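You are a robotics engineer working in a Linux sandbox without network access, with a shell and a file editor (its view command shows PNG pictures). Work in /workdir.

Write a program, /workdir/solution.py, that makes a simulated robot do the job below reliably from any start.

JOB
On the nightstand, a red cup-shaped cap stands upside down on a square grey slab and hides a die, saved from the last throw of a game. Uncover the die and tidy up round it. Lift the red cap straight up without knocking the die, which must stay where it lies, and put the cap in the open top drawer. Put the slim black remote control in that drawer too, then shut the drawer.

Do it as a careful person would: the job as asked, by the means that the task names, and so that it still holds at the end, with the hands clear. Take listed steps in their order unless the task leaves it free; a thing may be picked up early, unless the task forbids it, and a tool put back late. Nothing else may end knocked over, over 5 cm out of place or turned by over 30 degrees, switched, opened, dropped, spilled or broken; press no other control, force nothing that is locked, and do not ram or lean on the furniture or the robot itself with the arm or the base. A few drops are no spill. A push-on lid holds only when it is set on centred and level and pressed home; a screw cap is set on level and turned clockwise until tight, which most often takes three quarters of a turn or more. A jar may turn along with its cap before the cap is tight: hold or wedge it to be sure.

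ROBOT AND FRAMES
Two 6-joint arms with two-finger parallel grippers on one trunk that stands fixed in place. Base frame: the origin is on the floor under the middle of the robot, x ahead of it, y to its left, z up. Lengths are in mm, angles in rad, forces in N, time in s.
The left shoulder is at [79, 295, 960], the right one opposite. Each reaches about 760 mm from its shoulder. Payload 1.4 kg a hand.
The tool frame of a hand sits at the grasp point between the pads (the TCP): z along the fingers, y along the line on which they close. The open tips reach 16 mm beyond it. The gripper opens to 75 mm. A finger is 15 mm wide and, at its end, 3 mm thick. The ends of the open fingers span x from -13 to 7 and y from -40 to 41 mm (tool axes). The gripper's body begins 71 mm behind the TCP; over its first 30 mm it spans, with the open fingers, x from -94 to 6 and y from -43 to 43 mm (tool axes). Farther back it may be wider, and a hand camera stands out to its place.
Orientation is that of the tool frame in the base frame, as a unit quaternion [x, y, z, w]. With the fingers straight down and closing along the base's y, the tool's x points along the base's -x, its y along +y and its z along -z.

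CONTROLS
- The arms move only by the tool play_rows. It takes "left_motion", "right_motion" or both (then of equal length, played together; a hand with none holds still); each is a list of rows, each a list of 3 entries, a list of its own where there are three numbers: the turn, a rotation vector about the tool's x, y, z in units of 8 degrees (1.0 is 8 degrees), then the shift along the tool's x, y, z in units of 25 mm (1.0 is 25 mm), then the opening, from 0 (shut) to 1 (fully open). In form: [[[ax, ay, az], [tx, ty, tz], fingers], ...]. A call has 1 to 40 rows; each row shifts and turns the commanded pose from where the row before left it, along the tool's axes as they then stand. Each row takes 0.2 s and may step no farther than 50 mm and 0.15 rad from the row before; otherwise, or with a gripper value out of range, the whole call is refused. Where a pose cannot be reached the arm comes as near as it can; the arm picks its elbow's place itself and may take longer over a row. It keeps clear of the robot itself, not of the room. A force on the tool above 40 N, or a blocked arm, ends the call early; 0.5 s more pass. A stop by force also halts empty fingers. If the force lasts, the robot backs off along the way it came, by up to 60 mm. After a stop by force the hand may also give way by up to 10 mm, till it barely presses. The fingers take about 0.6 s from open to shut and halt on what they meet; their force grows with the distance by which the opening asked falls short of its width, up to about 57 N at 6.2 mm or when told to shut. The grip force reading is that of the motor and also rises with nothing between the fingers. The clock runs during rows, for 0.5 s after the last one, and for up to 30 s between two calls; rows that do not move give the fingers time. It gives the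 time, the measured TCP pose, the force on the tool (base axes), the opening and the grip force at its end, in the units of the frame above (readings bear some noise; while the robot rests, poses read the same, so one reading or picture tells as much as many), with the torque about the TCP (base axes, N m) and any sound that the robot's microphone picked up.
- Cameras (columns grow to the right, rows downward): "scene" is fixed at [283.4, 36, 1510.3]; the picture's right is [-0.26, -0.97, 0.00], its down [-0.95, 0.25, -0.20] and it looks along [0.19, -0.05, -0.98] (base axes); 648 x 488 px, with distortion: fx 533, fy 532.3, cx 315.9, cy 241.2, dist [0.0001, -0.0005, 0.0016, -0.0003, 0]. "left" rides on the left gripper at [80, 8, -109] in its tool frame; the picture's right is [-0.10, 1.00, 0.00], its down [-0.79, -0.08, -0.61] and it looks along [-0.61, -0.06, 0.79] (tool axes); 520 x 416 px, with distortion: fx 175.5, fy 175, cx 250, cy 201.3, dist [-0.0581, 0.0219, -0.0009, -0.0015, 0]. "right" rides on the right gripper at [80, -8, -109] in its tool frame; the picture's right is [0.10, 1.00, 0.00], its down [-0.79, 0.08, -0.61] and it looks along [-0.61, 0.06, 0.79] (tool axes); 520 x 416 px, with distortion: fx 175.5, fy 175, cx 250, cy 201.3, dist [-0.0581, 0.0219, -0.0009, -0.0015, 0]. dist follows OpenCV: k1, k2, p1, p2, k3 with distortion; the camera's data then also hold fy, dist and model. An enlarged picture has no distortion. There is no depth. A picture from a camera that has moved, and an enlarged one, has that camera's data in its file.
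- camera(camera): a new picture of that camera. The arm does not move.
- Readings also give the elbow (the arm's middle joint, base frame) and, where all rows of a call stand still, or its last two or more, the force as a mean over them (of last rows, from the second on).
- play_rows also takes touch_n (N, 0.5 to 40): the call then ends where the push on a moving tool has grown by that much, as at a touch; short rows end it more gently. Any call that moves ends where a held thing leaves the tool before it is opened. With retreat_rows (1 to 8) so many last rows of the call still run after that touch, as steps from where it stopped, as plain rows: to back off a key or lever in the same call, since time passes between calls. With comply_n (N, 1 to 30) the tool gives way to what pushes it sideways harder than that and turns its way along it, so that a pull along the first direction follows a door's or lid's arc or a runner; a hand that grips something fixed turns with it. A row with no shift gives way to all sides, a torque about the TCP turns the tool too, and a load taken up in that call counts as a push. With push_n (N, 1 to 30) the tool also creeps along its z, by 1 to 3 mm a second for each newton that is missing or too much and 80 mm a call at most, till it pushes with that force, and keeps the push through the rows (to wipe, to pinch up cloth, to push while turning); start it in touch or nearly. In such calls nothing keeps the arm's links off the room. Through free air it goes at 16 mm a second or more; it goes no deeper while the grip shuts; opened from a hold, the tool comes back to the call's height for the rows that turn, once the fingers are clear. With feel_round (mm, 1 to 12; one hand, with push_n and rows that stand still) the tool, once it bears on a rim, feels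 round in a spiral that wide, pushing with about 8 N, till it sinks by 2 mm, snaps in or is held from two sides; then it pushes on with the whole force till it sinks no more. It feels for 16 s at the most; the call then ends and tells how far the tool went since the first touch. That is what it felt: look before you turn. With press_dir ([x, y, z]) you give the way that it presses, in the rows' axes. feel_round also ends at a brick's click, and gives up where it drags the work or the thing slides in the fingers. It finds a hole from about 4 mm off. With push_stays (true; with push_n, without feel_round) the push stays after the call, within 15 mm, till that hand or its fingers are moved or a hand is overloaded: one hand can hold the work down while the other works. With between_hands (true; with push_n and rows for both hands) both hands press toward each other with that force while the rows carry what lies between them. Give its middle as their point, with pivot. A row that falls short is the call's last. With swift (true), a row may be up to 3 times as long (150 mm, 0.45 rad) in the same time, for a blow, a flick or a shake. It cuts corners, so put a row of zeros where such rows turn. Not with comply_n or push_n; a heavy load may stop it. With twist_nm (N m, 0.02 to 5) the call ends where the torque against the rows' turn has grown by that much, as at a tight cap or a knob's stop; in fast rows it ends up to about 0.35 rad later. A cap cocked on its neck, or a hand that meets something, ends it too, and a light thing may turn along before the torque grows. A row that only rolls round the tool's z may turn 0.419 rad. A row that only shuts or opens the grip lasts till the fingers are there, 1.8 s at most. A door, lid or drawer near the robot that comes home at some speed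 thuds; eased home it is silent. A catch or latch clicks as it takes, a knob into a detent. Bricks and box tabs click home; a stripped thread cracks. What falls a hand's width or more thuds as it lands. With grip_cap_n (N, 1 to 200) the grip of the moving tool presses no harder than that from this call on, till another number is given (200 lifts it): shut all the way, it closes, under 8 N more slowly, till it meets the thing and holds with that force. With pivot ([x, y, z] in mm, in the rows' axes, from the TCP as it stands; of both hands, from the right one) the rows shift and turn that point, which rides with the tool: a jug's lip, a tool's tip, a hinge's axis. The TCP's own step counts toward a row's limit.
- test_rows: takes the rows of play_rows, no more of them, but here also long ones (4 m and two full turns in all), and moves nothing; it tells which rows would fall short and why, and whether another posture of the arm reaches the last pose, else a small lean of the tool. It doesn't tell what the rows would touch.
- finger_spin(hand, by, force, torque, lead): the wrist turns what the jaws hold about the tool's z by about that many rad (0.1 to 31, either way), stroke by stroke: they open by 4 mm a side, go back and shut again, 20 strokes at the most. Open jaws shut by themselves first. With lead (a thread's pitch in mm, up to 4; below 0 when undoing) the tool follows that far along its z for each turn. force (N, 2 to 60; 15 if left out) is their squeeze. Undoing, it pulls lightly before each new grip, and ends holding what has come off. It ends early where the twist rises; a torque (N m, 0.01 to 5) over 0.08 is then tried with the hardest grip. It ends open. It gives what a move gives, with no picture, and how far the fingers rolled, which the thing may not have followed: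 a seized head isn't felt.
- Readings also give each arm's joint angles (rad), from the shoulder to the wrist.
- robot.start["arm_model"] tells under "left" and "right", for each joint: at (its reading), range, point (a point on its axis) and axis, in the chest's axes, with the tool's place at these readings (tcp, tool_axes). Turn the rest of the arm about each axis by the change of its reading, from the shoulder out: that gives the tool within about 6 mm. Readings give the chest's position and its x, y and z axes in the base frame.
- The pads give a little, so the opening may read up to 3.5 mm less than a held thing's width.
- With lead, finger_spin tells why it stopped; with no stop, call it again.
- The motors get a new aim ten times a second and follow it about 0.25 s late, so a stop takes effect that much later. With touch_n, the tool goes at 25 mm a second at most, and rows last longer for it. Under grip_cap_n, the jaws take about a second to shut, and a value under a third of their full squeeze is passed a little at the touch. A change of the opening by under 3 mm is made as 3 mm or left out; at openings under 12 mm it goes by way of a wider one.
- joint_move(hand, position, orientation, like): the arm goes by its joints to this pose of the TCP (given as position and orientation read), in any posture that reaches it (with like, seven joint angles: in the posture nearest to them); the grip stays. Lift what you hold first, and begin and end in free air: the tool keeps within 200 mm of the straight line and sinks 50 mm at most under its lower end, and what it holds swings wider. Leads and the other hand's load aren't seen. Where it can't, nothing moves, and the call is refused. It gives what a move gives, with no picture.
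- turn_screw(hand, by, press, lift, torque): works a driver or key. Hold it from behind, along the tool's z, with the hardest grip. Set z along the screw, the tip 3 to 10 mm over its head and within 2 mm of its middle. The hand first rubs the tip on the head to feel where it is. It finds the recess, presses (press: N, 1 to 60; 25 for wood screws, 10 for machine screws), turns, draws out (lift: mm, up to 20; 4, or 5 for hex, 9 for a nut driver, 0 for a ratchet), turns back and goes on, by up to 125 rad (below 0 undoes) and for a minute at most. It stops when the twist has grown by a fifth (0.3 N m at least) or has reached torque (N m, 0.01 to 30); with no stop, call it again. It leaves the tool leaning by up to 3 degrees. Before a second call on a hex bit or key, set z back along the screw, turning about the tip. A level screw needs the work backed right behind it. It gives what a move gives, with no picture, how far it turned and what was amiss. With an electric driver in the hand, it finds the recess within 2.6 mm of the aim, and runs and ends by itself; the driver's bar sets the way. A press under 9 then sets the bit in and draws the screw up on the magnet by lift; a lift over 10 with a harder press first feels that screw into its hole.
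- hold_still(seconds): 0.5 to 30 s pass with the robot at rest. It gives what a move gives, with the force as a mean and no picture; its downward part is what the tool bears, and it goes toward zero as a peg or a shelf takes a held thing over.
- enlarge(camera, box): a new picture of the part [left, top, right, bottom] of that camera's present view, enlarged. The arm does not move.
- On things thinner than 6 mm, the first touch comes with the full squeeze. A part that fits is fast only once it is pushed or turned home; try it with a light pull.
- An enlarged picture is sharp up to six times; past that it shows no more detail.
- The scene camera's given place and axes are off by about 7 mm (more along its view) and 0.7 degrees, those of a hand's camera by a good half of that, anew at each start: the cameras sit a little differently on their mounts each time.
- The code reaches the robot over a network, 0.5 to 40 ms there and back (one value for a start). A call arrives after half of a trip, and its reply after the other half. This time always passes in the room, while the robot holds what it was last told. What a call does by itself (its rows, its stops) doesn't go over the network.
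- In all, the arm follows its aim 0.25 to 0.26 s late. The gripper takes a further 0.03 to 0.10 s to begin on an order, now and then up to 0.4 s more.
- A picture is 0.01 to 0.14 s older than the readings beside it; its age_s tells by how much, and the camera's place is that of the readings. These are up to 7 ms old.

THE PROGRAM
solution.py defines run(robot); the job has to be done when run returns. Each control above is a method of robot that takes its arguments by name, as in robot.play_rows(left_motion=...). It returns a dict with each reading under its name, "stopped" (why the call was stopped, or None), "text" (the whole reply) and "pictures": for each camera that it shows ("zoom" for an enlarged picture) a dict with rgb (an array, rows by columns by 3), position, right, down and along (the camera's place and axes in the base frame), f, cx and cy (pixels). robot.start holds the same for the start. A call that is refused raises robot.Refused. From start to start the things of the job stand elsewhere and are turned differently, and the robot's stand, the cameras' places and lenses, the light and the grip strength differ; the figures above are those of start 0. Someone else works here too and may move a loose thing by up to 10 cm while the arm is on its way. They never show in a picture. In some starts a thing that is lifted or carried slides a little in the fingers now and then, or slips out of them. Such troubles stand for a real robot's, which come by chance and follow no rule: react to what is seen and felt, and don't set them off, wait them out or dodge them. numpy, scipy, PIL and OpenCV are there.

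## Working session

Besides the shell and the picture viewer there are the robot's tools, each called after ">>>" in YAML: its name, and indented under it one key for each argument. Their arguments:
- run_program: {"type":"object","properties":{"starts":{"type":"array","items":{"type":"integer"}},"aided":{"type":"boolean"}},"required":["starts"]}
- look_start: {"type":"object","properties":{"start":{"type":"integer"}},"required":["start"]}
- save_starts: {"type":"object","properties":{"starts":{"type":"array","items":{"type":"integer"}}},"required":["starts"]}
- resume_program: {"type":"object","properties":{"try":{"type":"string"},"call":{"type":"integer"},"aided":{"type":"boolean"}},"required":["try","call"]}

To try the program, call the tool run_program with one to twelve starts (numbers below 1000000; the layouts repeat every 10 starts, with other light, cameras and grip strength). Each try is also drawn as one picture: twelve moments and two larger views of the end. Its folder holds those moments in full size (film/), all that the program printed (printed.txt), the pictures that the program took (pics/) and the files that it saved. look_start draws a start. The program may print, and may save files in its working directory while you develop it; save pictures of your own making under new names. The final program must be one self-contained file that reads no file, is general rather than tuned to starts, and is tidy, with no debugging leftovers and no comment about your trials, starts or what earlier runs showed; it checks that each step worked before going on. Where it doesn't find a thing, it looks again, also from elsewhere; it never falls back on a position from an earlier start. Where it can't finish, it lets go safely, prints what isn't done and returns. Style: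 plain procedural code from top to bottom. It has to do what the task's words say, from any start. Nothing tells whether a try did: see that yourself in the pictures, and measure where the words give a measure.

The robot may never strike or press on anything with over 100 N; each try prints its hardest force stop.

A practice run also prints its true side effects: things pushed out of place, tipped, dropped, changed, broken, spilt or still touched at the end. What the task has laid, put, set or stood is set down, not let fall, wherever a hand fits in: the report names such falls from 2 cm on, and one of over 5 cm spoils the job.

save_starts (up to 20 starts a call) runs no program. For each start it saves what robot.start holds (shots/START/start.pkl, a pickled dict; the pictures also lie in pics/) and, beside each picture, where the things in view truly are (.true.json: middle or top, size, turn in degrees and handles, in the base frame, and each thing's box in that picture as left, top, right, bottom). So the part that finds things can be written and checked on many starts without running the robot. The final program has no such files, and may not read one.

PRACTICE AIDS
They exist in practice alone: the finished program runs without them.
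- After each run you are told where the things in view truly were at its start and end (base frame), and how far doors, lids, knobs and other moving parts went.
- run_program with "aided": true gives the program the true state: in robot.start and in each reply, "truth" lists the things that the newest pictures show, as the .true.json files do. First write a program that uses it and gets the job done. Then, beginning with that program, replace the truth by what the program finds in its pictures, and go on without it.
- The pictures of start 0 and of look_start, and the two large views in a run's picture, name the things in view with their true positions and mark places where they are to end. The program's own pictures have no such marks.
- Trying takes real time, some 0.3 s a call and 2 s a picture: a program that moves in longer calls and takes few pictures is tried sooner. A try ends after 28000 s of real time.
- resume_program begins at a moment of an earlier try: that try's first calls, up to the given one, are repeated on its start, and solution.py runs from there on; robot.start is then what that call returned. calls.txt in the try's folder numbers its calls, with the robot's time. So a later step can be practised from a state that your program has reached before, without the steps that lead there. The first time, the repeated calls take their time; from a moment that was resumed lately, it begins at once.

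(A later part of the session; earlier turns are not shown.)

```bash
cd /workdir && sed -n 1,420p solution.py
```

```text
"""Uncover the die, put the red cap and the remote control into the open drawer, and shut the drawer.

The scene camera finds the nightstand and the things by their outlines. The arms' readings are some
millimetres and degrees off, so a hand finds out where it truly is by matching the wood grain that its
camera sees with the scene camera's picture. Each move is planned for the most room round the hand, and
is checked by a new look. Lengths are in mm, angles in rad.
"""
import itertools
from types import SimpleNamespace

import cv2
import numpy as np
from scipy.optimize import least_squares
from scipy.spatial.transform import Rotation

# Furniture, in mm. The nightstand's frame has its origin in the middle of the top's front
# edge, its first axis pointing into the nightstand and its second to the left.
TOP, TOP_UNDERSIDE, TOP_DEPTH, TOP_HALF = 600.0, 578.0, 520.0, 259.0
FLOOR, RIM, INNER_HALF, OUTER_HALF = 437.0, 545.0, 202.0, 214.0
PANEL_TOP, PANEL_HALF, PANEL_THICK, FRONT_THICK, SHUT_FACE = 565.0, 244.0, 18.0, 30.0, 22.0
SLAB_HEIGHT = 18.0
CAP_RADIUS, CAP_HEIGHT = 28.5, 52.0
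REMOTE_WIDTH, REMOTE_HEIGHT = 34.0, 14.0


class Unfinished(Exception):
    """A step of the job can't be done."""


# ---------------------------------------------------------------- geometry

def turn(axis, angle):
    """Rotation matrices about x, y or z (axis 0, 1 or 2), for one angle or many."""
    c, s = np.cos(angle), np.sin(angle)
    i, j = (axis + 1) % 3, (axis + 2) % 3
    R = np.zeros(np.shape(angle) + (3, 3))
    R[..., axis, axis] = 1
    R[..., i, i], R[..., i, j], R[..., j, i], R[..., j, j] = c, -s, s, c
    return R


def grid(*axes):
    return np.stack(np.meshgrid(*axes, indexing="ij"), -1).reshape(-1, len(axes)).astype(float)


def outof(pose, points):
    """Points given in a level frame (x, y, z, yaw), in the base frame."""
    pose, points = np.asarray(pose), np.asarray(points)
    c, s = np.cos(pose[..., 3]), np.sin(pose[..., 3])
    return np.stack([pose[..., 0] + c * points[..., 0] - s * points[..., 1],
                     pose[..., 1] + s * points[..., 0] + c * points[..., 1],
                     pose[..., 2] + points[..., 2]], -1)


def into(pose, points):
    """Points of the base frame, in a level frame (x, y, z, yaw)."""
    return (np.asarray(points) - pose[:3]) @ turn(2, pose[3])


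def slid(pose, distances):
    """A level frame, shifted along its first axis by each of some distances."""
    return pose + np.outer(distances, [np.cos(pose[3]), np.sin(pose[3]), 0, 0])


# ---------------------------------------------------------------- pictures

def make_view(picture):
    u, _, vt = np.linalg.svd(np.array([picture["right"], picture["down"], picture["along"]], float).T)
    return SimpleNamespace(rgb=picture["rgb"].astype(np.float32), place=np.array(picture["position"], float),
                           axes=u @ vt, focal=np.array([picture["f"], picture.get("fy", picture["f"])]),
                           centre=np.array([picture["cx"], picture["cy"]]), dist=picture.get("dist", [0] * 5))


def altered(record, **changes):
    return SimpleNamespace(**{**vars(record), **changes})


def project(view, points):
    """Pixels of base-frame points; those not well in front of the camera fall outside the picture."""
    local = (points - view.place) @ view.axes
    xy = local[..., :2] / np.maximum(local[..., 2:], 1e-3)
    rr = (xy * xy).sum(-1, keepdims=True)
    pixels = view.centre + view.focal * xy * (1 + rr * (view.dist[0] + rr * view.dist[1]))
    return np.where(rr < 4, pixels, -10).astype(np.float32)


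def sample(view, image, points):
    """The image at the pixels of points (rows by columns by 3); NaN outside the picture."""
    pixels = project(view, points)
    return cv2.remap(image, pixels, None, cv2.INTER_LINEAR, borderValue=(np.nan,) * 3)


def paleness_of(rgb):
    """Highest for the drawer's inside, middling for the top and for grey things, lowest for the floor."""
    r, g, b = cv2.split(cv2.GaussianBlur(rgb, (0, 0), 1.0) + 1)
    return 12 * (np.clip(g / r, 0.6, 0.95) - 0.7) * np.clip(((g - b) / r - 0.08) / 0.08, 0, 1)


def redness_of(rgb):
    r, g, b = cv2.split(rgb)
    return (r - 2 * g + b) / 50


def blackness_of(rgb):
    r, _, b = cv2.split(rgb)
    return (b - r) / 70 - 0.9 * np.log(r + 15)


def light_greyness_of(rgb):
    r, _, b = cv2.split(rgb)
    return 2 * np.clip(b / np.nanmedian(r), 0, 1) * np.clip((b / (r + 1) - 0.5) / 0.25, 0, 1)


# ---------------------------------------------------------------- finding things by their outlines

def edge(start, end, low, high, count, sign=1):
    """Samples along an upright face: place, outward normal (to the right of its run), heights, sign."""
    run = np.subtract(end, start)
    normal = np.array([run[1], -run[0]]) / np.hypot(*run)
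    return [[*(start + run * k), *normal, low, high, sign] for k in (np.arange(count) + 0.5) / count]


def box_outline(length, width, height, along, across):
    x, y = length / 2, width / 2
    return np.array(edge((-x, -y), (x, -y), 0, height, along) + edge((x, -y), (x, y), 0, height, across)
                    + edge((x, y), (-x, y), 0, height, along) + edge((-x, y), (-x, -y), 0, height, across))


def round_outline(radius, height):
    return np.array([[radius * np.cos(a), radius * np.sin(a), np.cos(a), np.sin(a), 0, height, 1]
                     for a in np.arange(32) * np.pi / 16])


def contrast(view, feature, outline, poses, reach, average=np.mean):
    """For each pose, the share of the outline across which the feature steps as it should."""
    scores = []
    for first in range(0, len(poses), 4000):
        part = poses[first:first + 4000, None]
        points = outof(part, outline[:, [0, 1, 4]])
        normals = outof(part * [0, 0, 0, 1], outline[:, [2, 3, 4]] * [1, 1, 0])
        hidden = ((view.place - points) * normals).sum(-1) < 0
        points[..., 2] += hidden * (outline[:, 5] - outline[:, 4])
        normals[..., 2] = np.where(hidden, 0.7, -0.7) * (outline[:, 5] > outline[:, 4])
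        step = sample(view, feature, points - reach * normals) - sample(view, feature, points + reach * normals)
        scores.append(average(np.nan_to_num(np.tanh(step * outline[:, 6])), 1))
    return np.concatenate(scores)


def fit_outline(view, feature, outline, seeds, step, yaw_step):
    """The best pose near any of the seeds and its score, searched from coarse to fine."""
    moves = grid([0, -1, 1], [0, -1, 1], [0], [0, -1, 1] if yaw_step else [0]) * [1, 1, 1, yaw_step / step]
    poses = seeds[np.argsort(-contrast(view, feature, outline, seeds, step + 2))[:40]]
    while step > 0.2:
        step *= 0.7
        tries = poses[:, None] + step * moves
        scores = contrast(view, feature, outline, tries.reshape(-1, 4), step + 2).reshape(len(poses), -1)
        poses = tries[np.arange(len(poses)), scores.argmax(1)]
    return poses[scores.max(1).argmax()], scores.max()


def find_nightstand(view):
    """The nightstand's frame and its score: roughly by the colours of top and drawer, then by their edges."""
    top = (TOP_UNDERSIDE, TOP)
    front = edge((0, 180), (0, -180), *top, 20, sign=-1)
    outline = np.array(
        front + edge((0, -TOP_HALF), (400, -TOP_HALF), *top, 12) + edge((400, TOP_HALF), (0, TOP_HALF), *top, 12)
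        + edge((-200, -OUTER_HALF), (-30, -OUTER_HALF), FLOOR, RIM, 8)
        + edge((-30, OUTER_HALF), (-200, OUTER_HALF), FLOOR, RIM, 8))
    seeds = grid(np.arange(200, 800, 20), np.arange(-450, 450, 20), [0], np.radians(np.arange(-135, 136, 5)))
    paleness = paleness_of(view.rgb)
    r, g, b = cv2.split(cv2.GaussianBlur(view.rgb, (0, 0), 1.0))
    orange = np.clip(((g - b) / np.maximum(r - b, 0.3 * r + 5) - 0.42) / 0.08, 0, 1) * (paleness < 1.5)
    fill = sum(share(view, colour, seeds, points) for colour, points in (
        (np.clip(paleness - 1, 0, 1), grid([-170, -110, -50], np.linspace(-170, 170, 6), [RIM])),
        (orange, grid([30, 120, 210, 300], np.linspace(-220, 220, 5), [TOP]))))
    near = (np.abs(seeds - seeds[fill.argmax()]) <= [100, 100, 0, 0.45]).all(1)
    stand, score = fit_outline(view, paleness, outline, seeds[near], 20, np.radians(5))
    # Things in the drawer can draw the fit off the front edge, so the greater part of that edge decides.
    stands = slid(stand, sorted(range(-15, 16), key=abs))
    return stands[contrast(view, paleness, np.array(front), stands, 3, np.median).argmax()], score


def find_opening(view, stand):
    """How far the drawer stands open, by the edge between its pale inside and its front panel."""
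    back = SHUT_FACE + PANEL_THICK
    outline = np.array(edge((back, -190), (back, 190), RIM, PANEL_TOP, 30, sign=-1))
    openings = np.arange(0.0, 340.0)
    poses = slid(stand, -openings)
    scores = sum(contrast(view, paleness_of(view.rgb), outline, poses, reach) for reach in (3, 8)) / 2
    return openings[scores.argmax()] if scores.max() > 0.25 else None


def share(view, image, poses, points):
    """For each pose, the image's mean over points that ride with it."""
    return np.concatenate([np.nan_to_num(sample(view, image, outof(poses[first:first + 4000, None], points))).mean(1)
                           for first in range(0, len(poses), 4000)])


# ---------------------------------------------------------------- where a hand's camera is

def bare_wood(rgb):
    r, g, b = cv2.split(cv2.GaussianBlur(np.nan_to_num(rgb), (0, 0), 1.0) + 1)
    wood = (g > 0.55 * r) & (g - b > 0.1 * r) & (r > 70)
    return cv2.morphologyEx(wood.astype(np.uint8), cv2.MORPH_CLOSE, np.ones((9, 9))) > 0


def top_points(stand, height):
    """The top, millimetre by millimetre, as an image of points."""
    rows, columns = np.arange(TOP_DEPTH), np.arange(-TOP_HALF, TOP_HALF)
    return outof(stand, grid(rows, columns, [height])).reshape(len(rows), len(columns), 3)


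def grain_of(view, points):
    """The top's grain as this view shows it, and where it shows it."""
    rgb = sample(view, view.rgb, points)
    blur = ((points - view.place) ** 2).sum(-1) / (view.place[2] - TOP) / view.focal[0]
    seen = cv2.erode((bare_wood(rgb) & (blur < 6)).astype(np.float32), np.ones((9, 9)), borderValue=0)
    light = np.log(np.nan_to_num(rgb[..., 1] + rgb[..., 2]) + 20) * seen
    fine, broad = (cv2.GaussianBlur(light, (0, 0), s) / (cv2.GaussianBlur(seen, (0, 0), s) + 1e-4) for s in (1.3, 6))
    return (fine - broad) * seen, seen


def match_patches(chart, grain, seen, half, span):
    """Patches of a view's grain found in the chart: their pixel, their shift and its certainty."""
    known = np.pad(chart.grain, span)
    matches = []
    for i, j in itertools.product(*(range(half, size - half, half) for size in grain.shape)):
        patch = np.s_[i - half:i + half + 1, j - half:j + half + 1]
        if (seen[patch] * chart.seen[patch]).mean() < 0.55:
            continue
        fit = cv2.matchTemplate(known[i - half:i + half + 2 * span + 1, j - half:j + half + 2 * span + 1],
                                grain[patch], cv2.TM_CCORR_NORMED)
        a, b = np.unravel_index(fit.argmax(), fit.shape)
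        if not 0.45 < fit[a, b] < 1 or min(a, b) == 0 or max(a, b) == 2 * span:
            continue
        n = fit[a - 1:a + 2, b - 1:b + 2].astype(float)
        mixed = (n[0, 2] + n[2, 0] - n[0, 0] - n[2, 2]) / 4
        bend = np.array([[2 * n[1, 1] - n[0, 1] - n[2, 1], mixed], [mixed, 2 * n[1, 1] - n[1, 0] - n[1, 2]]])
        if np.linalg.eigvalsh(bend)[0] > 1e-4:
            peak = np.clip(np.linalg.solve(bend, [n[2, 1] - n[0, 1], n[1, 2] - n[1, 0]]) / 2, -1, 1)
            matches.append(((i, j), peak + [a - span, b - span], np.linalg.cholesky(4 * bend / (1.05 - n[1, 1])).T))
    return [np.array(column) for column in zip(*matches)]


def shifted(view, change):
    return altered(view, place=view.place + change[:3],
                   axes=Rotation.from_rotvec(change[3:]).as_matrix() @ view.axes)


def locate(chart, view, spans):
    """The view with its place corrected by the grain of the top, or None if they don't match."""
    points = top_points(chart.stand, TOP)
    change = np.zeros(6)
    for span in spans:
        guess = shifted(view, change)
        matches = match_patches(chart, *grain_of(guess, points), 35 if span > 10 else 20, span)
        if not matches or len(matches[0]) < 5:
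            return None
        pixels, shifts, certainty = matches
        rays = (points[tuple(pixels.T)] - guess.place) @ guess.axes
        marks = pixels + shifts - [0, TOP_HALF]

        def misses(change):
            moved = shifted(view, change)
            ahead = rays @ moved.axes.T
            hits = into(chart.stand, moved.place + ahead * (TOP - moved.place[2]) / ahead[:, 2:])
            return np.einsum("nij,nj->ni", certainty, hits[:, :2] - marks)

        for slack in (8, 4, 2, 1) if span > 10 else (1, 0.5):
            change = least_squares(lambda x: np.r_[misses(x).ravel(), x[:3] / 30, x[3:] / 0.15], change,
                                   loss="cauchy", f_scale=slack, x_scale=[1, 1, 1, 0.005, 0.005, 0.005]).x
    good = (np.linalg.norm(misses(change), axis=1) < 1).sum()
    return shifted(view, change) if good >= max(18, 0.5 * len(pixels)) else None


# ---------------------------------------------------------------- the arms

SIDES = {"left": 1, "right": -1}
SHOULDER = np.array([60.0, 300.0, 960.0])
UPPER_ARM, FOREARM, FOREARM_OFFSET, WRIST_LINK = 264.0, 245.0, 60.0, 74.0
WRIST_TO_TCP = np.array([44.0, 0.0, 166.3])
JOINT_LOW = np.array([-2.5, -1.536, 0.035, -1.536, -1.536, -2.059])
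JOINT_HIGH = np.array([2.5, 2.059, 3.054, 1.536, 1.536, 2.059])
BODY = np.array([[-160, 160, -450, 450, 775, 880], [-90, 90, -90, 90, 0, 775]], float)


def tool_axes(heading, tilt, roll=0.0):
    """Fingers down, closing across the heading, then leant so that they point along it by tilt."""
    return turn(2, heading) @ turn(1, np.pi - tilt) @ turn(0, roll)


def links(side, q):
    """Elbow, end of the forearm, wrist motor, TCP and the tool's axes at joint angles q."""
    axes = turn(2, q[..., 0])
    shoulder = SHOULDER * [1, side, 1] + 20 * axes[..., 0]
    axes = axes @ turn(1, q[..., 1])
    elbow = shoulder + UPPER_ARM * axes[..., 2]
    axes = axes @ turn(1, q[..., 2])
    forearm = elbow + axes @ [-FOREARM_OFFSET, 0, FOREARM]
    axes = axes @ turn(1, q[..., 3])
    wrist = forearm + WRIST_LINK * axes[..., 2]
    tool = axes @ turn(0, q[..., 4]) @ turn(2, q[..., 5])
    return elbow, forearm, wrist - 75 * axes[..., 0], wrist + tool @ WRIST_TO_TCP, tool


def joint_angles(side, place, axes):
    """Joint angles for a tool pose, and by how many mm the arm could stretch farther."""
    wrist = place - axes @ WRIST_TO_TCP - SHOULDER * [1, side, 1]
    swing = np.arctan2(wrist[..., 1], wrist[..., 0])
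    M = turn(2, -swing) @ axes
    pitch = np.arctan2(M[..., 0, 2], M[..., 2, 2]) % (2 * np.pi)
    out = np.hypot(wrist[..., 0], wrist[..., 1]) - 20 - WRIST_LINK * np.sin(pitch)
    up = wrist[..., 2] - WRIST_LINK * np.cos(pitch)
    span, lower = np.hypot(out, up), np.hypot(FOREARM, FOREARM_OFFSET)
    bend = np.arccos(np.clip((span ** 2 - UPPER_ARM ** 2 - lower ** 2) / (2 * UPPER_ARM * lower), -1, 1))
    lift = np.arctan2(out, up) - np.arctan2(lower * np.sin(bend), UPPER_ARM + lower * np.cos(bend))
    elbow = bend + np.arctan2(FOREARM_OFFSET, FOREARM)
    q = np.stack([swing, lift, elbow, pitch - lift - elbow, -np.arcsin(np.clip(M[..., 1, 2], -1, 1)),
                  np.arctan2(M[..., 1, 0], M[..., 1, 1])], -1)
    return q, UPPER_ARM + lower - span


def solve(arm, place, axes):
    """Joint readings at which the tool truly has this pose, and the room (mm) left to the arm's limits."""
    q, stretch = joint_angles(arm.side, place - arm.shift, axes)
    q = q - arm.offsets
    return q, np.minimum(stretch, 150 * np.minimum(q - JOINT_LOW, JOINT_HIGH - q).min(-1))


def true_pose(arm, q):
    place, axes = links(arm.side, q + arm.offsets)[3:]
    return place + arm.shift, axes


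# ---------------------------------------------------------------- room round the hand

FINGER_BALLS = np.array([[5, 1.5, 14, 2], [-4, 1.5, 11, 2], [4, 2.5, 0, 3], [-14, 2.5, 0, 3], [2, 5, -20, 5],
                         [-25, 5, -20, 5], [-3, 13, -50, 13], [-40, 13, -50, 13], [-78, 13, -64, 13]])
HAND_BALLS = np.array([[x, y, -86, 18] for x in (-78, -44, -10) for y in (-28, 28)]
                      + [[x, 0, -125, 13] for x in (2, 24, 46)]
                      + [[-44, 0, -120, 31], [-44, 0, -166, 35], [86, 0, -117, 24]], float)


def arm_balls(arm, q, opening):
    """Balls (centres, radii) that cover the fingers, the hand and the forearm; the fingers come first."""
    elbow, forearm, motor, place, axes = links(arm.side, q + arm.offsets)
    finger = FINGER_BALLS + [0, opening / 2, 0, 0]
    balls = np.vstack([finger, finger * [1, -1, 1, 1], HAND_BALLS])
    centres = np.concatenate([place[..., None, :] + balls[:, :3] @ np.swapaxes(axes, -1, -2), np.stack(
        [motor, forearm, 0.7 * forearm + 0.3 * elbow, 0.4 * forearm + 0.6 * elbow], -2)], -2)
    return (centres + arm.shift).astype(np.float32), np.r_[balls[:, 3], 38, 52, 40, 40]


def box_distance(boxes, points):
    """Distance to the nearest of some boxes, each given as from and to along x, y and z."""
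    squares = [sum(np.maximum(np.maximum(box[2 * k] - points[..., k], points[..., k] - box[2 * k + 1]), 0) ** 2
                   for k in range(3)) for box in np.asarray(boxes, np.float32)]
    return np.sqrt(np.min(squares, 0))


def drawer_boxes(opening):
    face = SHUT_FACE - opening
    return [[face, face + PANEL_THICK, -PANEL_HALF, PANEL_HALF, 0, PANEL_TOP],
            [face, face + FRONT_THICK, -OUTER_HALF, OUTER_HALF, 0, RIM],
            [face, SHUT_FACE, INNER_HALF, OUTER_HALF, 0, RIM], [face, SHUT_FACE, -OUTER_HALF, -INNER_HALF, 0, RIM]]


def layer_distance(layer, points):
    """Distance of points in the nightstand's frame from a layer of things that stand on it."""
    cells = np.clip(((points[..., :2] - PLAN_CORNER) / PLAN_CELL + 0.5).astype(int), 0, PLAN_SIZE - 1)
    return np.hypot(layer.distance[cells[..., 0], cells[..., 1]], np.maximum(points[..., 2] - layer.top, 0))


def room_round(world, arm, q, opening, boxes):
    """The least gap (mm) between the arm and the robot's body, the furniture and the things that stand about.

    Above the top the fingers are placed precisely: there they may touch it, and their gaps count double.
    """
    centres, radii = arm_balls(arm, q, opening)
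    parked = [box for other in world.arms if other is not arm for box in other.parked_boxes]
    body = box_distance([*BODY, *parked], centres - arm.shift.astype(np.float32)) - radii
    local = into(world.stand, centres).astype(np.float32)
    near = np.min([box_distance([*boxes, *SURROUNDINGS], local)]
                  + [layer_distance(layer, local) for layer in world.layers], 0) - radii
    top = box_distance([[0, TOP_DEPTH, -TOP_HALF, TOP_HALF, TOP_UNDERSIDE, TOP]], local) - radii
    precise = (np.arange(len(radii)) < 2 * len(FINGER_BALLS)) & (local[..., 2] > TOP)
    return np.minimum(body, np.where(precise, 2 * near, np.minimum(near, top))).min(-1)


def room_at(world, arm, places, axes, opening, boxes, enough=0):
    """The room that the arm's limits and the surroundings leave at each of many tool poses."""
    q, room = solve(arm, places, axes)
    able = room > enough
    room[able] = np.minimum(room[able], room_round(world, arm, q[able], opening, boxes))
    return np.where(able, room, -99)


# ---------------------------------------------------------------- what stands about

PLAN_CORNER, PLAN_CELL, PLAN_SIZE = np.array([-400.0, -500.0]), 2.0, 500
PLAN = (PLAN_CORNER + PLAN_CELL * grid(range(PLAN_SIZE), range(PLAN_SIZE))).reshape(PLAN_SIZE, PLAN_SIZE, 2)
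SURROUNDINGS = [[TOP_DEPTH, 900, -900, 900, 0, 2000],         # the wall
                [-900, 900, -900, -TOP_HALF - 70, 0, 700],    # the bed
                [330, TOP_DEPTH, -310, -55, 0, 1200]]         # the lamp


def make_layer(mask, top):
    """Things of one height, as the distance of each cell of the plan from them."""
    distance = PLAN_CELL * cv2.distanceTransform((~mask).astype(np.uint8), cv2.DIST_L2, 5)
    return SimpleNamespace(top=top, distance=distance)


def plan_view(world, view, height):
    return sample(view, view.rgb, outof(world.stand, np.dstack([PLAN, np.full(PLAN.shape[:2], height)])))


def morph(mask, operation, size):
    disc = cv2.getStructuringElement(cv2.MORPH_ELLIPSE, (size, size))
    return cv2.morphologyEx(mask.astype(np.uint8), operation, disc) > 0
```

```bash
cd /workdir && ls runs | tail -12 && for d in $(ls -d runs/*029*); do echo "== $d"; ls $d | head -20; done; for f in $(find runs -path '*029*' -name printed.txt | sort); do echo "== $f"; cat $f; done
```

```text
028_start47
028_start49
029_start100
029_start101
029_start102
029_start103
029_start104
029_start105
029_start106
029_start107
029_start108
029_start109
== runs/029_start100
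calls.txt
film
film.png
pics
printed.txt
solution.py
== runs/029_start101
calls.txt
film
film.png
pics
printed.txt
solution.py
== runs/029_start102
calls.txt
film
film.png
pics
printed.txt
solution.py
== runs/029_start103
calls.txt
film
film.png
pics
printed.txt
solution.py
== runs/029_start104
calls.txt
film
film.png
pics
printed.txt
solution.py
== runs/029_start105
calls.txt
film
film.png
pics
printed.txt
solution.py
== runs/029_start106
calls.txt
film
film.png
pics
printed.txt
solution.py
== runs/029_start107
calls.txt
film
film.png
pics
printed.txt
solution.py
== runs/029_start108
calls.txt
film
film.png
pics
printed.txt
solution.py
== runs/029_start109
calls.txt
film
film.png
pics
printed.txt
solution.py
== runs/029_start100/printed.txt
== runs/029_start101/printed.txt
== runs/029_start102/printed.txt
== runs/029_start103/printed.txt
== runs/029_start104/printed.txt
== runs/029_start105/printed.txt
== runs/029_start106/printed.txt
== runs/029_start107/printed.txt
== runs/029_start108/printed.txt
The remote slipped out of the fingers.
== runs/029_start109/printed.txt
The remote slipped out of the fingers.
The remote slipped out of the fingers.
```

```bash
cd /workdir && sed -n 420,830p solution.py
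```

```text
def footprint(world, thing, margin):
    """The cells of the plan that a thing covers, widened by a margin."""
    rim = thing.outline[:, :2] + margin * thing.outline[:, 2:4]
    corners = into(world.stand, outof(thing.pose, np.c_[rim, np.zeros(len(rim))]))[:, :2]
    cells = np.round((corners - PLAN_CORNER) / PLAN_CELL).astype(np.int32)[:, ::-1]
    return cv2.fillConvexPoly(np.zeros(PLAN.shape[:2], np.uint8), cv2.convexHull(cells), 1) > 0


def things_on_top(world, view):
    """Where something other than bare wood shows, at the top's height and a little above it."""
    covered = (PLAN[..., 0] > 8) & (PLAN[..., 0] < TOP_DEPTH - 8) & (np.abs(PLAN[..., 1]) < TOP_HALF - 8)
    for height in (TOP + 2, TOP + 14):
        r, g, b = cv2.split(plan_view(world, view, height))
        covered &= ~((g - b > 0.12 * r) & (r - b > 0.2 * r) & (r > 70))
    return morph(morph(covered, cv2.MORPH_OPEN, 5), cv2.MORPH_CLOSE, 5)


def things_in_drawer(world, view):
    """Where packets and where coins lie on the drawer's floor; what is out of view counts as a packet."""
    inside = ((PLAN[..., 0] > SHUT_FACE - world.opening + FRONT_THICK + 12) & (PLAN[..., 0] < -4)
              & (np.abs(PLAN[..., 1]) < INNER_HALF - 12))
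    r, g, b = cv2.split(cv2.GaussianBlur(plan_view(world, view, FLOOR + 8), (0, 0), 0.8) + 1)
    tint, yellow = g / r, (g - b) / r
    usual = cv2.medianBlur(np.uint8(200 * np.where(inside & (tint < 1.2), tint, np.nanmedian(tint[inside]))), 41) / 200
    wrapper = (tint < usual - 0.06) & (g < 0.9 * cv2.medianBlur(np.uint8(np.clip(np.nan_to_num(g), 0, 255)), 21))
    other = inside & (wrapper | (yellow < np.where(tint > usual + 0.05, 0.75, 0.55) * np.nanmedian(yellow[inside])))
    other = morph(morph(other, cv2.MORPH_CLOSE, 3), cv2.MORPH_OPEN, 3)
    packets = (inside & np.isnan(r)).astype(np.uint8)
    for contour in cv2.findContours(other.astype(np.uint8), cv2.RETR_EXTERNAL, cv2.CHAIN_APPROX_SIMPLE)[0]:
        if PLAN_CELL * cv2.minEnclosingCircle(contour)[1] > 18:
            cv2.fillPoly(packets, [contour], 1)
    return packets > 0, other


# ---------------------------------------------------------------- planning a move

UP = np.array([0.0, 0.0, 1.0])
CARRY, HOVER = 668.0, 695.0
CAP = SimpleNamespace(
    name="cap", round=True, outline=round_outline(28.0, 50.0), feature=redness_of, height=CAP_HEIGHT,
    body=grid([0], [0], [0]), radius=CAP_RADIUS, width=2 * CAP_RADIUS, opening=74.0, squeeze=12, held_at=28.0,
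    grips=grid([0], np.radians([-10, 0, 10, 17, 24, 31, 38, 44])),
    stances=grid(np.radians(np.arange(0, 360, 10)), [0]))
REMOTE = SimpleNamespace(
    name="remote", round=False, outline=box_outline(139.0, 33.0, 13.0, 12, 5), feature=blackness_of,
    height=REMOTE_HEIGHT, body=grid([-56, -28, 0, 28, 56], [0], [0]), radius=19.0, width=REMOTE_WIDTH,
    opening=45.0, squeeze=45, held_at=None,
    grips=grid([-25, 0, 25, 45, 56], np.radians([-10, 0, 10, 20, 29, 37, 44])),
    stances=grid([0, np.pi], np.radians([0, -9, 9])))
# On its edge, the remote is taken by an end only, where the fingers miss its buttons.
REMOTE_ON_EDGE = altered(
    REMOTE, outline=box_outline(139.0, 13.0, 33.0, 12, 3), height=REMOTE_WIDTH, width=REMOTE_HEIGHT, opening=36.0,
    held_at=25.0, grips=grid([-60, 60], np.radians([-10, 0, 10, 20, 29, 37, 44])))
POSTURES = {"cap": [CAP], "remote": [REMOTE, REMOTE_ON_EDGE]}
SLAB = SimpleNamespace(outline=box_outline(89.0, 89.0, 17.0, 8, 8))


def grasp_pose(thing, pose, grip, stance):
    """The tool's place and axes on a thing.

    A grip is (distance behind the thing's middle, tilt) and lasts while the thing is held; a stance is
    (heading relative to the thing, roll) and may be chosen anew where the thing is set down. A thing
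    with no height to be held at is taken with the fingertips right down on what it lies on.
    """
    heading, tilt, roll = pose[..., 3] + stance[..., 0], grip[1], stance[..., 1]
    axes = tool_axes(heading, tilt, roll)
    tips_down = 0.5 + 8 * np.cos(tilt) + max(7 * np.sin(tilt), -3 * np.sin(tilt)) + 17 * np.abs(np.sin(roll))
    pads = np.stack(np.broadcast_arrays(pose[..., 0] - grip[0] * np.cos(heading),
                                        pose[..., 1] - grip[0] * np.sin(heading),
                                        pose[..., 2] + (thing.held_at or tips_down)), -1)
    return pads - axes @ ([-3, 0, 2] if thing.held_at else [0, 0, 8]), axes


def risk(room):
    return np.where(room > -3, 4 * np.exp(-np.maximum(room, -3) / 5.5), np.inf)


def walls(world):
    """The open drawer and the nightstand's carcass."""
    return drawer_boxes(world.opening) + [[0, TOP_DEPTH, -TOP_HALF, TOP_HALF, 0, TOP_UNDERSIDE]]


def free_spots(world, thing, in_drawer):
    """Poses at which the thing could lie, and the risk of putting it there."""
    yaws = [0] if thing.round else np.radians(np.arange(0, 180, 15))
    if in_drawer:
        spots = grid(np.arange(SHUT_FACE - world.opening + 50, -20, 8), np.arange(-180, 181, 8), [FLOOR], yaws)
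    else:
        spots = grid(np.arange(45, 300, 25), np.arange(-200, 201, 25), [TOP], yaws)
    body = outof(spots[:, None], thing.body)
    room = np.min([layer_distance(layer, body) for layer in world.layers], 0)
    if in_drawer:
        room = np.minimum(room, box_distance(walls(world), body))
        coins = np.clip(thing.radius + 8 - layer_distance(world.coins, body), 0, 15).mean(1) / 15
    else:
        room = np.minimum(room, np.minimum(body[..., 0], TOP_HALF - np.abs(body[..., 1]))) - 10
        coins = 0
    cost = risk(room.min(1) - thing.radius) + 0.6 * coins
    spots = np.c_[outof(world.stand, spots[:, :3]), spots[:, 3] + world.stand[3]]
    for spot in world.barred:
        cost[np.linalg.norm(spots[:, :3] - spot[:3], axis=1) < 25] = np.inf
    return spots[cost < 2.5], cost[cost < 2.5]


def grasp_risks(world, thing, arm, grip, spots):
    """For each spot, the risk of taking the thing or leaving it there with this grip, and the best stance."""
    places, axes = grasp_pose(thing, spots[:, None], grip, thing.stances)
    rise = np.broadcast_to(np.where(spots[:, 2] < TOP, CARRY, HOVER)[:, None] - spots[:, 2:3], places.shape[:2])
    room = room_at(world, arm, places, axes, thing.opening, walls(world))
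    for part in (1, 0.6):
        able = room > -3
        above = places[able] + part * rise[able][:, None] * UP
        room[able] = np.minimum(room[able], room_at(world, arm, above, axes[able], thing.opening, walls(world)))
    cost = risk(room) + 1.5 * np.abs(thing.stances[:, 1]) + 0.02 * solve(arm, places, axes)[0][..., 5] ** 2
    return cost.min(1) + 0.1 * (grip[0] / 50) ** 4 + 0.05 * grip[1] ** 2, cost.argmin(1)


def plan_routes(world, thing):
    """The least risk of bringing a thing to each free spot of the drawer, by way of the top if need be.

    Each spot also gets the first move of its route: which hand, which grip, and where to. A grip that has
    just missed the thing counts as riskier.
    """
    (rests, rest_risk), (goals, goal_risk) = free_spots(world, thing, False), free_spots(world, thing, True)
    spots = np.vstack([thing.pose, rests, goals])
    ways = list(itertools.product(world.arms, thing.grips))
    risks, stances = map(np.array, zip(*(grasp_risks(world, thing, arm, grip, spots) for arm, grip in ways)))
    risks[:, 0] += [0.3 * world.misses.count((arm.name, *grip)) for arm, grip in ways]
    lying = np.r_[np.inf, rest_risk + 0.25, goal_risk]
    total = (risks[:, :1] + risks).min(0) + lying
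    first = np.c_[(risks[:, :1] + risks).argmin(0), np.arange(len(spots))]
    for _ in range(2):
        taken = (risks + total)[:, :1 + len(rests)]
        again = taken.min(1, keepdims=True) + risks + lying
        better = again.min(0) < total
        first[better] = first[taken.argmin(1)[again.argmin(0)]][better]
        total = np.minimum(total, again.min(0))
    moves = [SimpleNamespace(arm=ways[way][0], grip=ways[way][1], goal=spots[to],
                             take=thing.stances[stances[way, 0]], leave=thing.stances[stances[way, to]])
             for way, to in first[1 + len(rests):]]
    return goals, total[1 + len(rests):], moves


def plan_move(world, thing, later):
    """The next move of a thing, if there is one. The cap leaves room for the spots that the remote has later."""
    goals, total, moves = plan_routes(world, thing)
    if later is not None and len(goals):
        spots, risks = later
        body = outof(spots[:, None], REMOTE.body)
        gaps = np.array([np.linalg.norm(body - goal[:3], axis=-1).min(1) for goal in goals])
        total = total + np.minimum(risk(gaps - thing.radius - REMOTE.radius - 6) + risks, 20).min(1, initial=20)
    if not np.isfinite(total).any():
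        return None
    return moves[total.argmin()]


def plan_rest(world, thing, move):
    """A spot on the top where a hand can leave what it holds; failing that, the spot that it came from."""
    spots, lying = free_spots(world, thing, False)
    spots, lying = np.vstack([thing.pose, spots]), np.r_[2.0, lying]
    risks, stances = grasp_risks(world, thing, move.arm, move.grip, spots)
    best = (risks + lying).argmin()
    return altered(move, goal=spots[best], leave=thing.stances[stances[best]])


# ---------------------------------------------------------------- planning a push on the drawer

STRADDLE_WIDE, STRADDLE_NARROW, STAND_OFF = 75.0, 44.0, 30.0


def strokes(world):
    """Ways to push the drawer: the tool's place when it is shut, its axes, and the grip's opening.

    Either the fingers straddle the front panel from above and the outer one pushes, or they are shut
    and their tips push on the panel's face.
    """
    yaw = world.stand[3]
    across, side, tilt = grid(np.arange(-160, 161, 40), [-1, 1], np.radians([-15, 0, 15, 30])).T
    axes = tool_axes(yaw + side * np.pi / 2, tilt)
    tips = np.c_[np.full(len(side), SHUT_FACE + STRADDLE_NARROW / 2), across, np.full(len(side), PANEL_TOP - 30)]
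    yield outof(world.stand, tips) - axes @ [2, 0, 16], axes, STRADDLE_NARROW
    across, height, heading, tilt, spin = grid(
        [-190, -140, -95, 95, 140, 190], [445, 475, 505, 535], np.radians(np.arange(-45, 46, 15)),
        np.radians([25, 35, 45, 55, 65]), np.radians([-90, -45, 0, 45, 90])).T
    axes = tool_axes(yaw + heading, tilt) @ turn(2, spin)
    tips = np.c_[np.full(len(spin), SHUT_FACE - 4), across, height]
    yield outof(world.stand, tips) - axes @ [2, 0, 16], axes, 0.0


def plan_stroke(world):
    """The stroke that brings the drawer farthest in with room to spare, and the opening it ends at."""
    inward = turn(2, world.stand[3])[:, 0]
    stops = np.linspace(world.opening, 0, 2 + int(world.opening // 15))
    face = SHUT_FACE - world.opening
    front = drawer_boxes(world.opening - 3) + [[face - 32, face, -60, 60, 470, 500]]
    choices = []
    for arm, (places, axes, opening) in itertools.product(world.arms, strokes(world)):
        def room_with(move, width=opening, boxes=()):
            return room_at(world, arm, places + move, axes, width, boxes)

        touching = -world.opening * inward
        entry = touching - (0 if opening else STAND_OFF) * inward
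        rise = (PANEL_TOP + 50 - places[:, 2:]) * UP
        room = np.min([room_with(entry + part * rise, opening and STRADDLE_WIDE) for part in (0, 0.5, 1)], 0)
        room[np.min([room_with(touching, boxes=front), room_with(entry + 0.3 * rise, boxes=front)], 0) < 0] = -99
        places, axes, room, rise = places[room > 8], axes[room > 8], room[room > 8], rise[room > 8]
        lean = np.abs(axes[:, :, 2] @ np.cross(UP, inward)) + np.abs(into(world.stand, places)[:, 1]) / 1000
        for stop in stops[1:]:
            room = np.minimum(room, room_with(-stop * inward))
            back = -(stop + (0 if opening else STAND_OFF + 10)) * inward
            cost = risk(np.minimum(room, room_with(back + rise)) - 4) + 0.2 * lean + (stop > 0) * (0.5 + stop / 100)
            if np.isfinite(cost).any():
                k = cost.argmin()
                choices.append(SimpleNamespace(cost=cost[k], arm=arm, place=places[k], axes=axes[k], rise=rise[k],
                                               opening=opening, stop=stop, inward=inward))
    if not choices:
        raise Unfinished("no hand can push the drawer farther in")
    return min(choices, key=lambda stroke: stroke.cost)


# ---------------------------------------------------------------- moving an arm

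FRICTION = np.array([3, 13, 5, 3, 3, 3]) * 1e-3
NEAR_ENOUGH = np.array([1, 1.5, 2, 3, 4, 6]) * 1e-3
BLOCKED = 0.06
FULL_OPENING = 75.0


def tool_reading(arm, reply):
    return (np.array(reply[arm.name + "_position"], float),
            Rotation.from_quat(reply[arm.name + "_orientation"]).as_matrix())


def take_readings(arm, reply):
    a = np.delete(reply[arm.name + "_joint angles"], 2)
    arm.q = np.array([-arm.side * a[0], a[1], a[2], a[3], -arm.side * (a[4] - np.pi / 2), -arm.side * a[5]])
    arm.width = reply[arm.name + "_grip_width"]
    arm.report = reply["text"]


def make_arm(robot, name):
    """An arm's state: what it reads and was last told, and what is known of its errors."""
    arm = SimpleNamespace(name=name, side=SIDES[name], offsets=np.zeros(6), shift=np.zeros(3), sightings=[],
                          opening=FULL_OPENING, mount_score=0.0, parked=False, parked_boxes=[])
    take_readings(arm, robot.start)
    arm.aim = arm.q
    view, (place, axes) = make_view(robot.start["pictures"][name]), tool_reading(arm, robot.start)
    arm.stated_mount = arm.mount = (view.place - place) @ axes
    arm.mount_axes = axes.T @ view.axes
    return arm


def play(world, arm, path, **options):
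    """Lead an arm through a list of joint angles, one row each; False if it was cut short."""
    arm.parked = False
    # At the end of its reach the arm stays a little bent, with the hand on the same line from the shoulder.
    bend = [max(0.32 - q[2], 2 * (q[1] - JOINT_HIGH[1] + 0.01), 0) for q in path]
    path = np.clip(path + np.outer(bend, [0, -0.5, 1, -0.5, 0, 0]), JOINT_LOW + 0.01, JOINT_HIGH - 0.01)
    for first in range(0, len(path), 40):
        part = np.vstack([arm.aim, path[first:first + 40]])
        places, axes = links(arm.side, part)[3:]
        turns = np.degrees(Rotation.from_matrix(np.swapaxes(axes[:-1], 1, 2) @ axes[1:]).as_rotvec()) / 8
        shifts = np.einsum("nji,nj->ni", axes[:-1], np.diff(places, axis=0)) / 25
        rows = [[a, b, float(arm.opening / FULL_OPENING)] for a, b in zip(turns.tolist(), shifts.tolist())]
        try:
            reply = world.robot.play_rows(**{arm.name + "_motion": rows}, **options)
        except world.robot.Refused:
            return False
        take_readings(arm, reply)
        if reply["stopped"] or "out of reach" in reply["text"]:
            arm.aim = arm.q
            return False
        arm.aim = part[-1]
    return True


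def between(arm, start, end, step):
    """Joint angles from start to end, at most about step mm of the tool's way apart."""
    way = np.linalg.norm(np.diff(links(arm.side, np.linspace(start, end, 9))[3], axis=0), axis=1).sum()
    count = int(max(way / step, np.abs(end - start).sum() / 0.09)) + 1
    return np.linspace(start, end, count + 1)[1:]


def travel(world, arm, place, axes, step=22):
    """Go by the joints to a pose in free air, round by a higher or farther one if the direct way is tight."""
    goal = solve(arm, place, axes)[0]
    middle, middle_axes = true_pose(arm, (arm.aim + goal) / 2)
    detours = [solve(arm, middle + offset, middle_axes) for offset in grid([0, 50, 100], [0], [0, 50, 100])[1:]]
    paths = [between(arm, arm.aim, goal, step)] + [
        np.vstack([between(arm, arm.aim, via, step), between(arm, via, goal, step)])
        for via, room in detours if room > 0]
    low = min(place[2], true_pose(arm, arm.aim)[0][2]) - 5
    rooms = [min(room_round(world, arm, path, arm.opening, walls(world)).min(),
                 20 + true_pose(arm, path)[0][:, 2].min() - low, 20) for path in paths]
    return play(world, arm, np.vstack([paths[int(np.argmax(rooms))], goal]))


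def creep(world, arm, place, axes, step=5):
    """One move toward a pose. Each joint is first led through its friction, and keeps the lead it needed."""
    error = solve(arm, place, axes)[0] - arm.q
    moving, way, lead = np.abs(error) > NEAR_ENOUGH, np.sign(error), arm.aim - arm.q
    start = arm.q + np.where(moving, way * np.maximum(way * lead, FRICTION), lead)
    return play(world, arm, np.vstack([between(arm, arm.aim, start, 40),
                                       between(arm, start, start + moving * error, step)]))


def glide(world, arm, place, axes, stride=45, step=12):
    """Go to a pose along a straight line, with a correction after every stride."""
    start = true_pose(arm, arm.q)[0]
    count = int(np.linalg.norm(place - start) / stride) + 1
    return all(creep(world, arm, stop, axes, step) for stop in np.linspace(start, place, count + 1)[1:])


def settle(world, arm, place, axes, within=1.5):
    for _ in range(4):
        if np.linalg.norm(true_pose(arm, arm.q)[0] - place) < within or not creep(world, arm, place, axes):
            break
    return np.linalg.norm(true_pose(arm, arm.q)[0] - place)


def set_fingers(world, arm, opening, **options):
    arm.opening = opening
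    play(world, arm, [arm.aim] * 6, **options)


def rise_to(world, arm, height):
    place, axes = true_pose(arm, arm.q)
    if place[2] < height - 5:
        glide(world, arm, np.r_[place[:2], height], axes, stride=70, step=20)


def choose_parking(world, arm):
    """Choose where an arm waits: clear of the furniture, and hiding as little as can be from the scene camera."""
    swing, out = grid(np.radians(np.arange(0, 76, 15)), [220, 290]).T
    places = np.c_[SHOULDER[0] + out * np.cos(swing), arm.side * (SHOULDER[1] + out * np.sin(swing)),
                   np.full(len(out), 900)]
    postures = joint_angles(arm.side, places, tool_axes(arm.side * swing, 0.0))[0]
    centres, radii = arm_balls(arm, postures, FULL_OPENING)
    centres, radii = np.hstack([centres, links(arm.side, postures)[0][:, None]]), np.r_[radii, 55]
    across = np.arange(-240, 241, 40)
    rays = outof(world.stand, np.vstack([grid(np.arange(0, 361, 40), across, [TOP]),
                                         grid(np.arange(-240, 0, 40), across, [FLOOR, RIM])])) - world.scene.place
    rays /= np.linalg.norm(rays, axis=1, keepdims=True)
    gaps = np.linalg.norm(np.cross((centres - world.scene.place)[:, :, None], rays), axis=-1) - radii[:, None]
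    hidden = np.clip(1 - gaps.min(1) / 40, 0, 1).mean(1)
    room = room_round(world, arm, postures, FULL_OPENING, walls(world))
    best = (hidden + 0.01 * swing + out / 20000 + np.maximum(60 - room, 0) / 100).argmin()
    arm.parking, arm.parked = postures[best], False
    arm.parked_boxes = [np.c_[(centres[best] - radii[:, None]).min(0), (centres[best] + radii[:, None]).max(0)].ravel()]


def park(world, arm):
    """Bring an arm to its parking place; the move by the joints makes sure of what it was last told."""
    if arm.parked:
        return
    place, axes = links(arm.side, arm.parking)[3:]
    travel(world, arm, *true_pose(arm, arm.parking), step=35)
    try:
        take_readings(arm, world.robot.joint_move(hand=arm.name, position=place.tolist(),
                                                  orientation=Rotation.from_matrix(axes).as_quat().tolist()))
    except world.robot.Refused:
        return
    arm.aim, arm.parked = arm.parking, True


# ---------------------------------------------------------------- looking

SEEN_ENOUGH = 0.5
FINGER_EDGES = [(12, 2.5, -5), (8, 3.0, -10), (4, 3.7, -12), (0, 4.4, -16.7), (-5, 5.3, -20), (-10, 6.2, -23.5),
                (-15, 7.4, -26.4), (-20, 9.4, -29.8), (-25, 11.5, -33)]


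def find_mount(world, arm):
    """Correct the hand camera's place on the hand by where it sees the open fingers."""
    view = make_view(world.robot.enlarge(camera=arm.name, box=[165, 140, 340, 280])["pictures"]["zoom"])
    view = altered(view, place=arm.stated_mount, axes=arm.mount_axes)
    half = arm.width / 2
    outline = np.array([row for s in (1, -1) for z, thick, back in FINGER_EDGES
                        for row in ([7, s * (half + thick), 0, s, z, z, 1], [back, s * half, 0, -s, z, z, 1])])
    darkness = -2 * np.log(cv2.GaussianBlur(view.rgb[..., 0], (0, 0), 1.0) + 15)
    best = np.zeros(4)
    for step, reach in ((2, 2.5), (0.6, 1.2), (0.2, 0.6)):
        tries = best + step * grid(range(-5, 6), range(-5, 6), range(-5, 6), [0])
        scores = contrast(view, darkness, outline, tries, reach) - 1e-4 * (tries ** 2).sum(1)
        best = tries[scores.argmax()]
    if scores.max() > max(arm.mount_score, 0.3):
        arm.mount, arm.mount_score = arm.stated_mount - best[:3], scores.max()


def learn_errors(arm):
    """Fit joint offsets and a shift to the hand's sightings; the newest counts most."""
    readings, places, axes = map(np.array, zip(*arm.sightings[-8:]))
    axes = axes @ arm.mount_axes.T
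    places = places - axes @ arm.mount
    weights = np.r_[np.full(len(readings) - 1, 0.25), 1][:, None]

    def misses(x):
        place, tool = links(arm.side, readings + x[3:])[3:]
        twist = Rotation.from_matrix(tool @ np.swapaxes(axes, 1, 2)).as_rotvec()
        return np.r_[(weights * np.c_[(place + x[:3] - places) / 0.7, twist / 0.005]).ravel(),
                     x / [12, 12, 12, 0.015, 0.015, 0.02, 0.05, 0.05, 0.05]]

    x = least_squares(misses, np.r_[arm.shift, arm.offsets], x_scale=[1] * 3 + [0.003] * 6).x
    arm.shift, arm.offsets = x[:3], x[3:]


def hand_view(world, arm, match=True):
    """A picture from a hand; where it shows enough of the top, it also tells where the hand truly is."""
    place, axes = true_pose(arm, arm.q)
```

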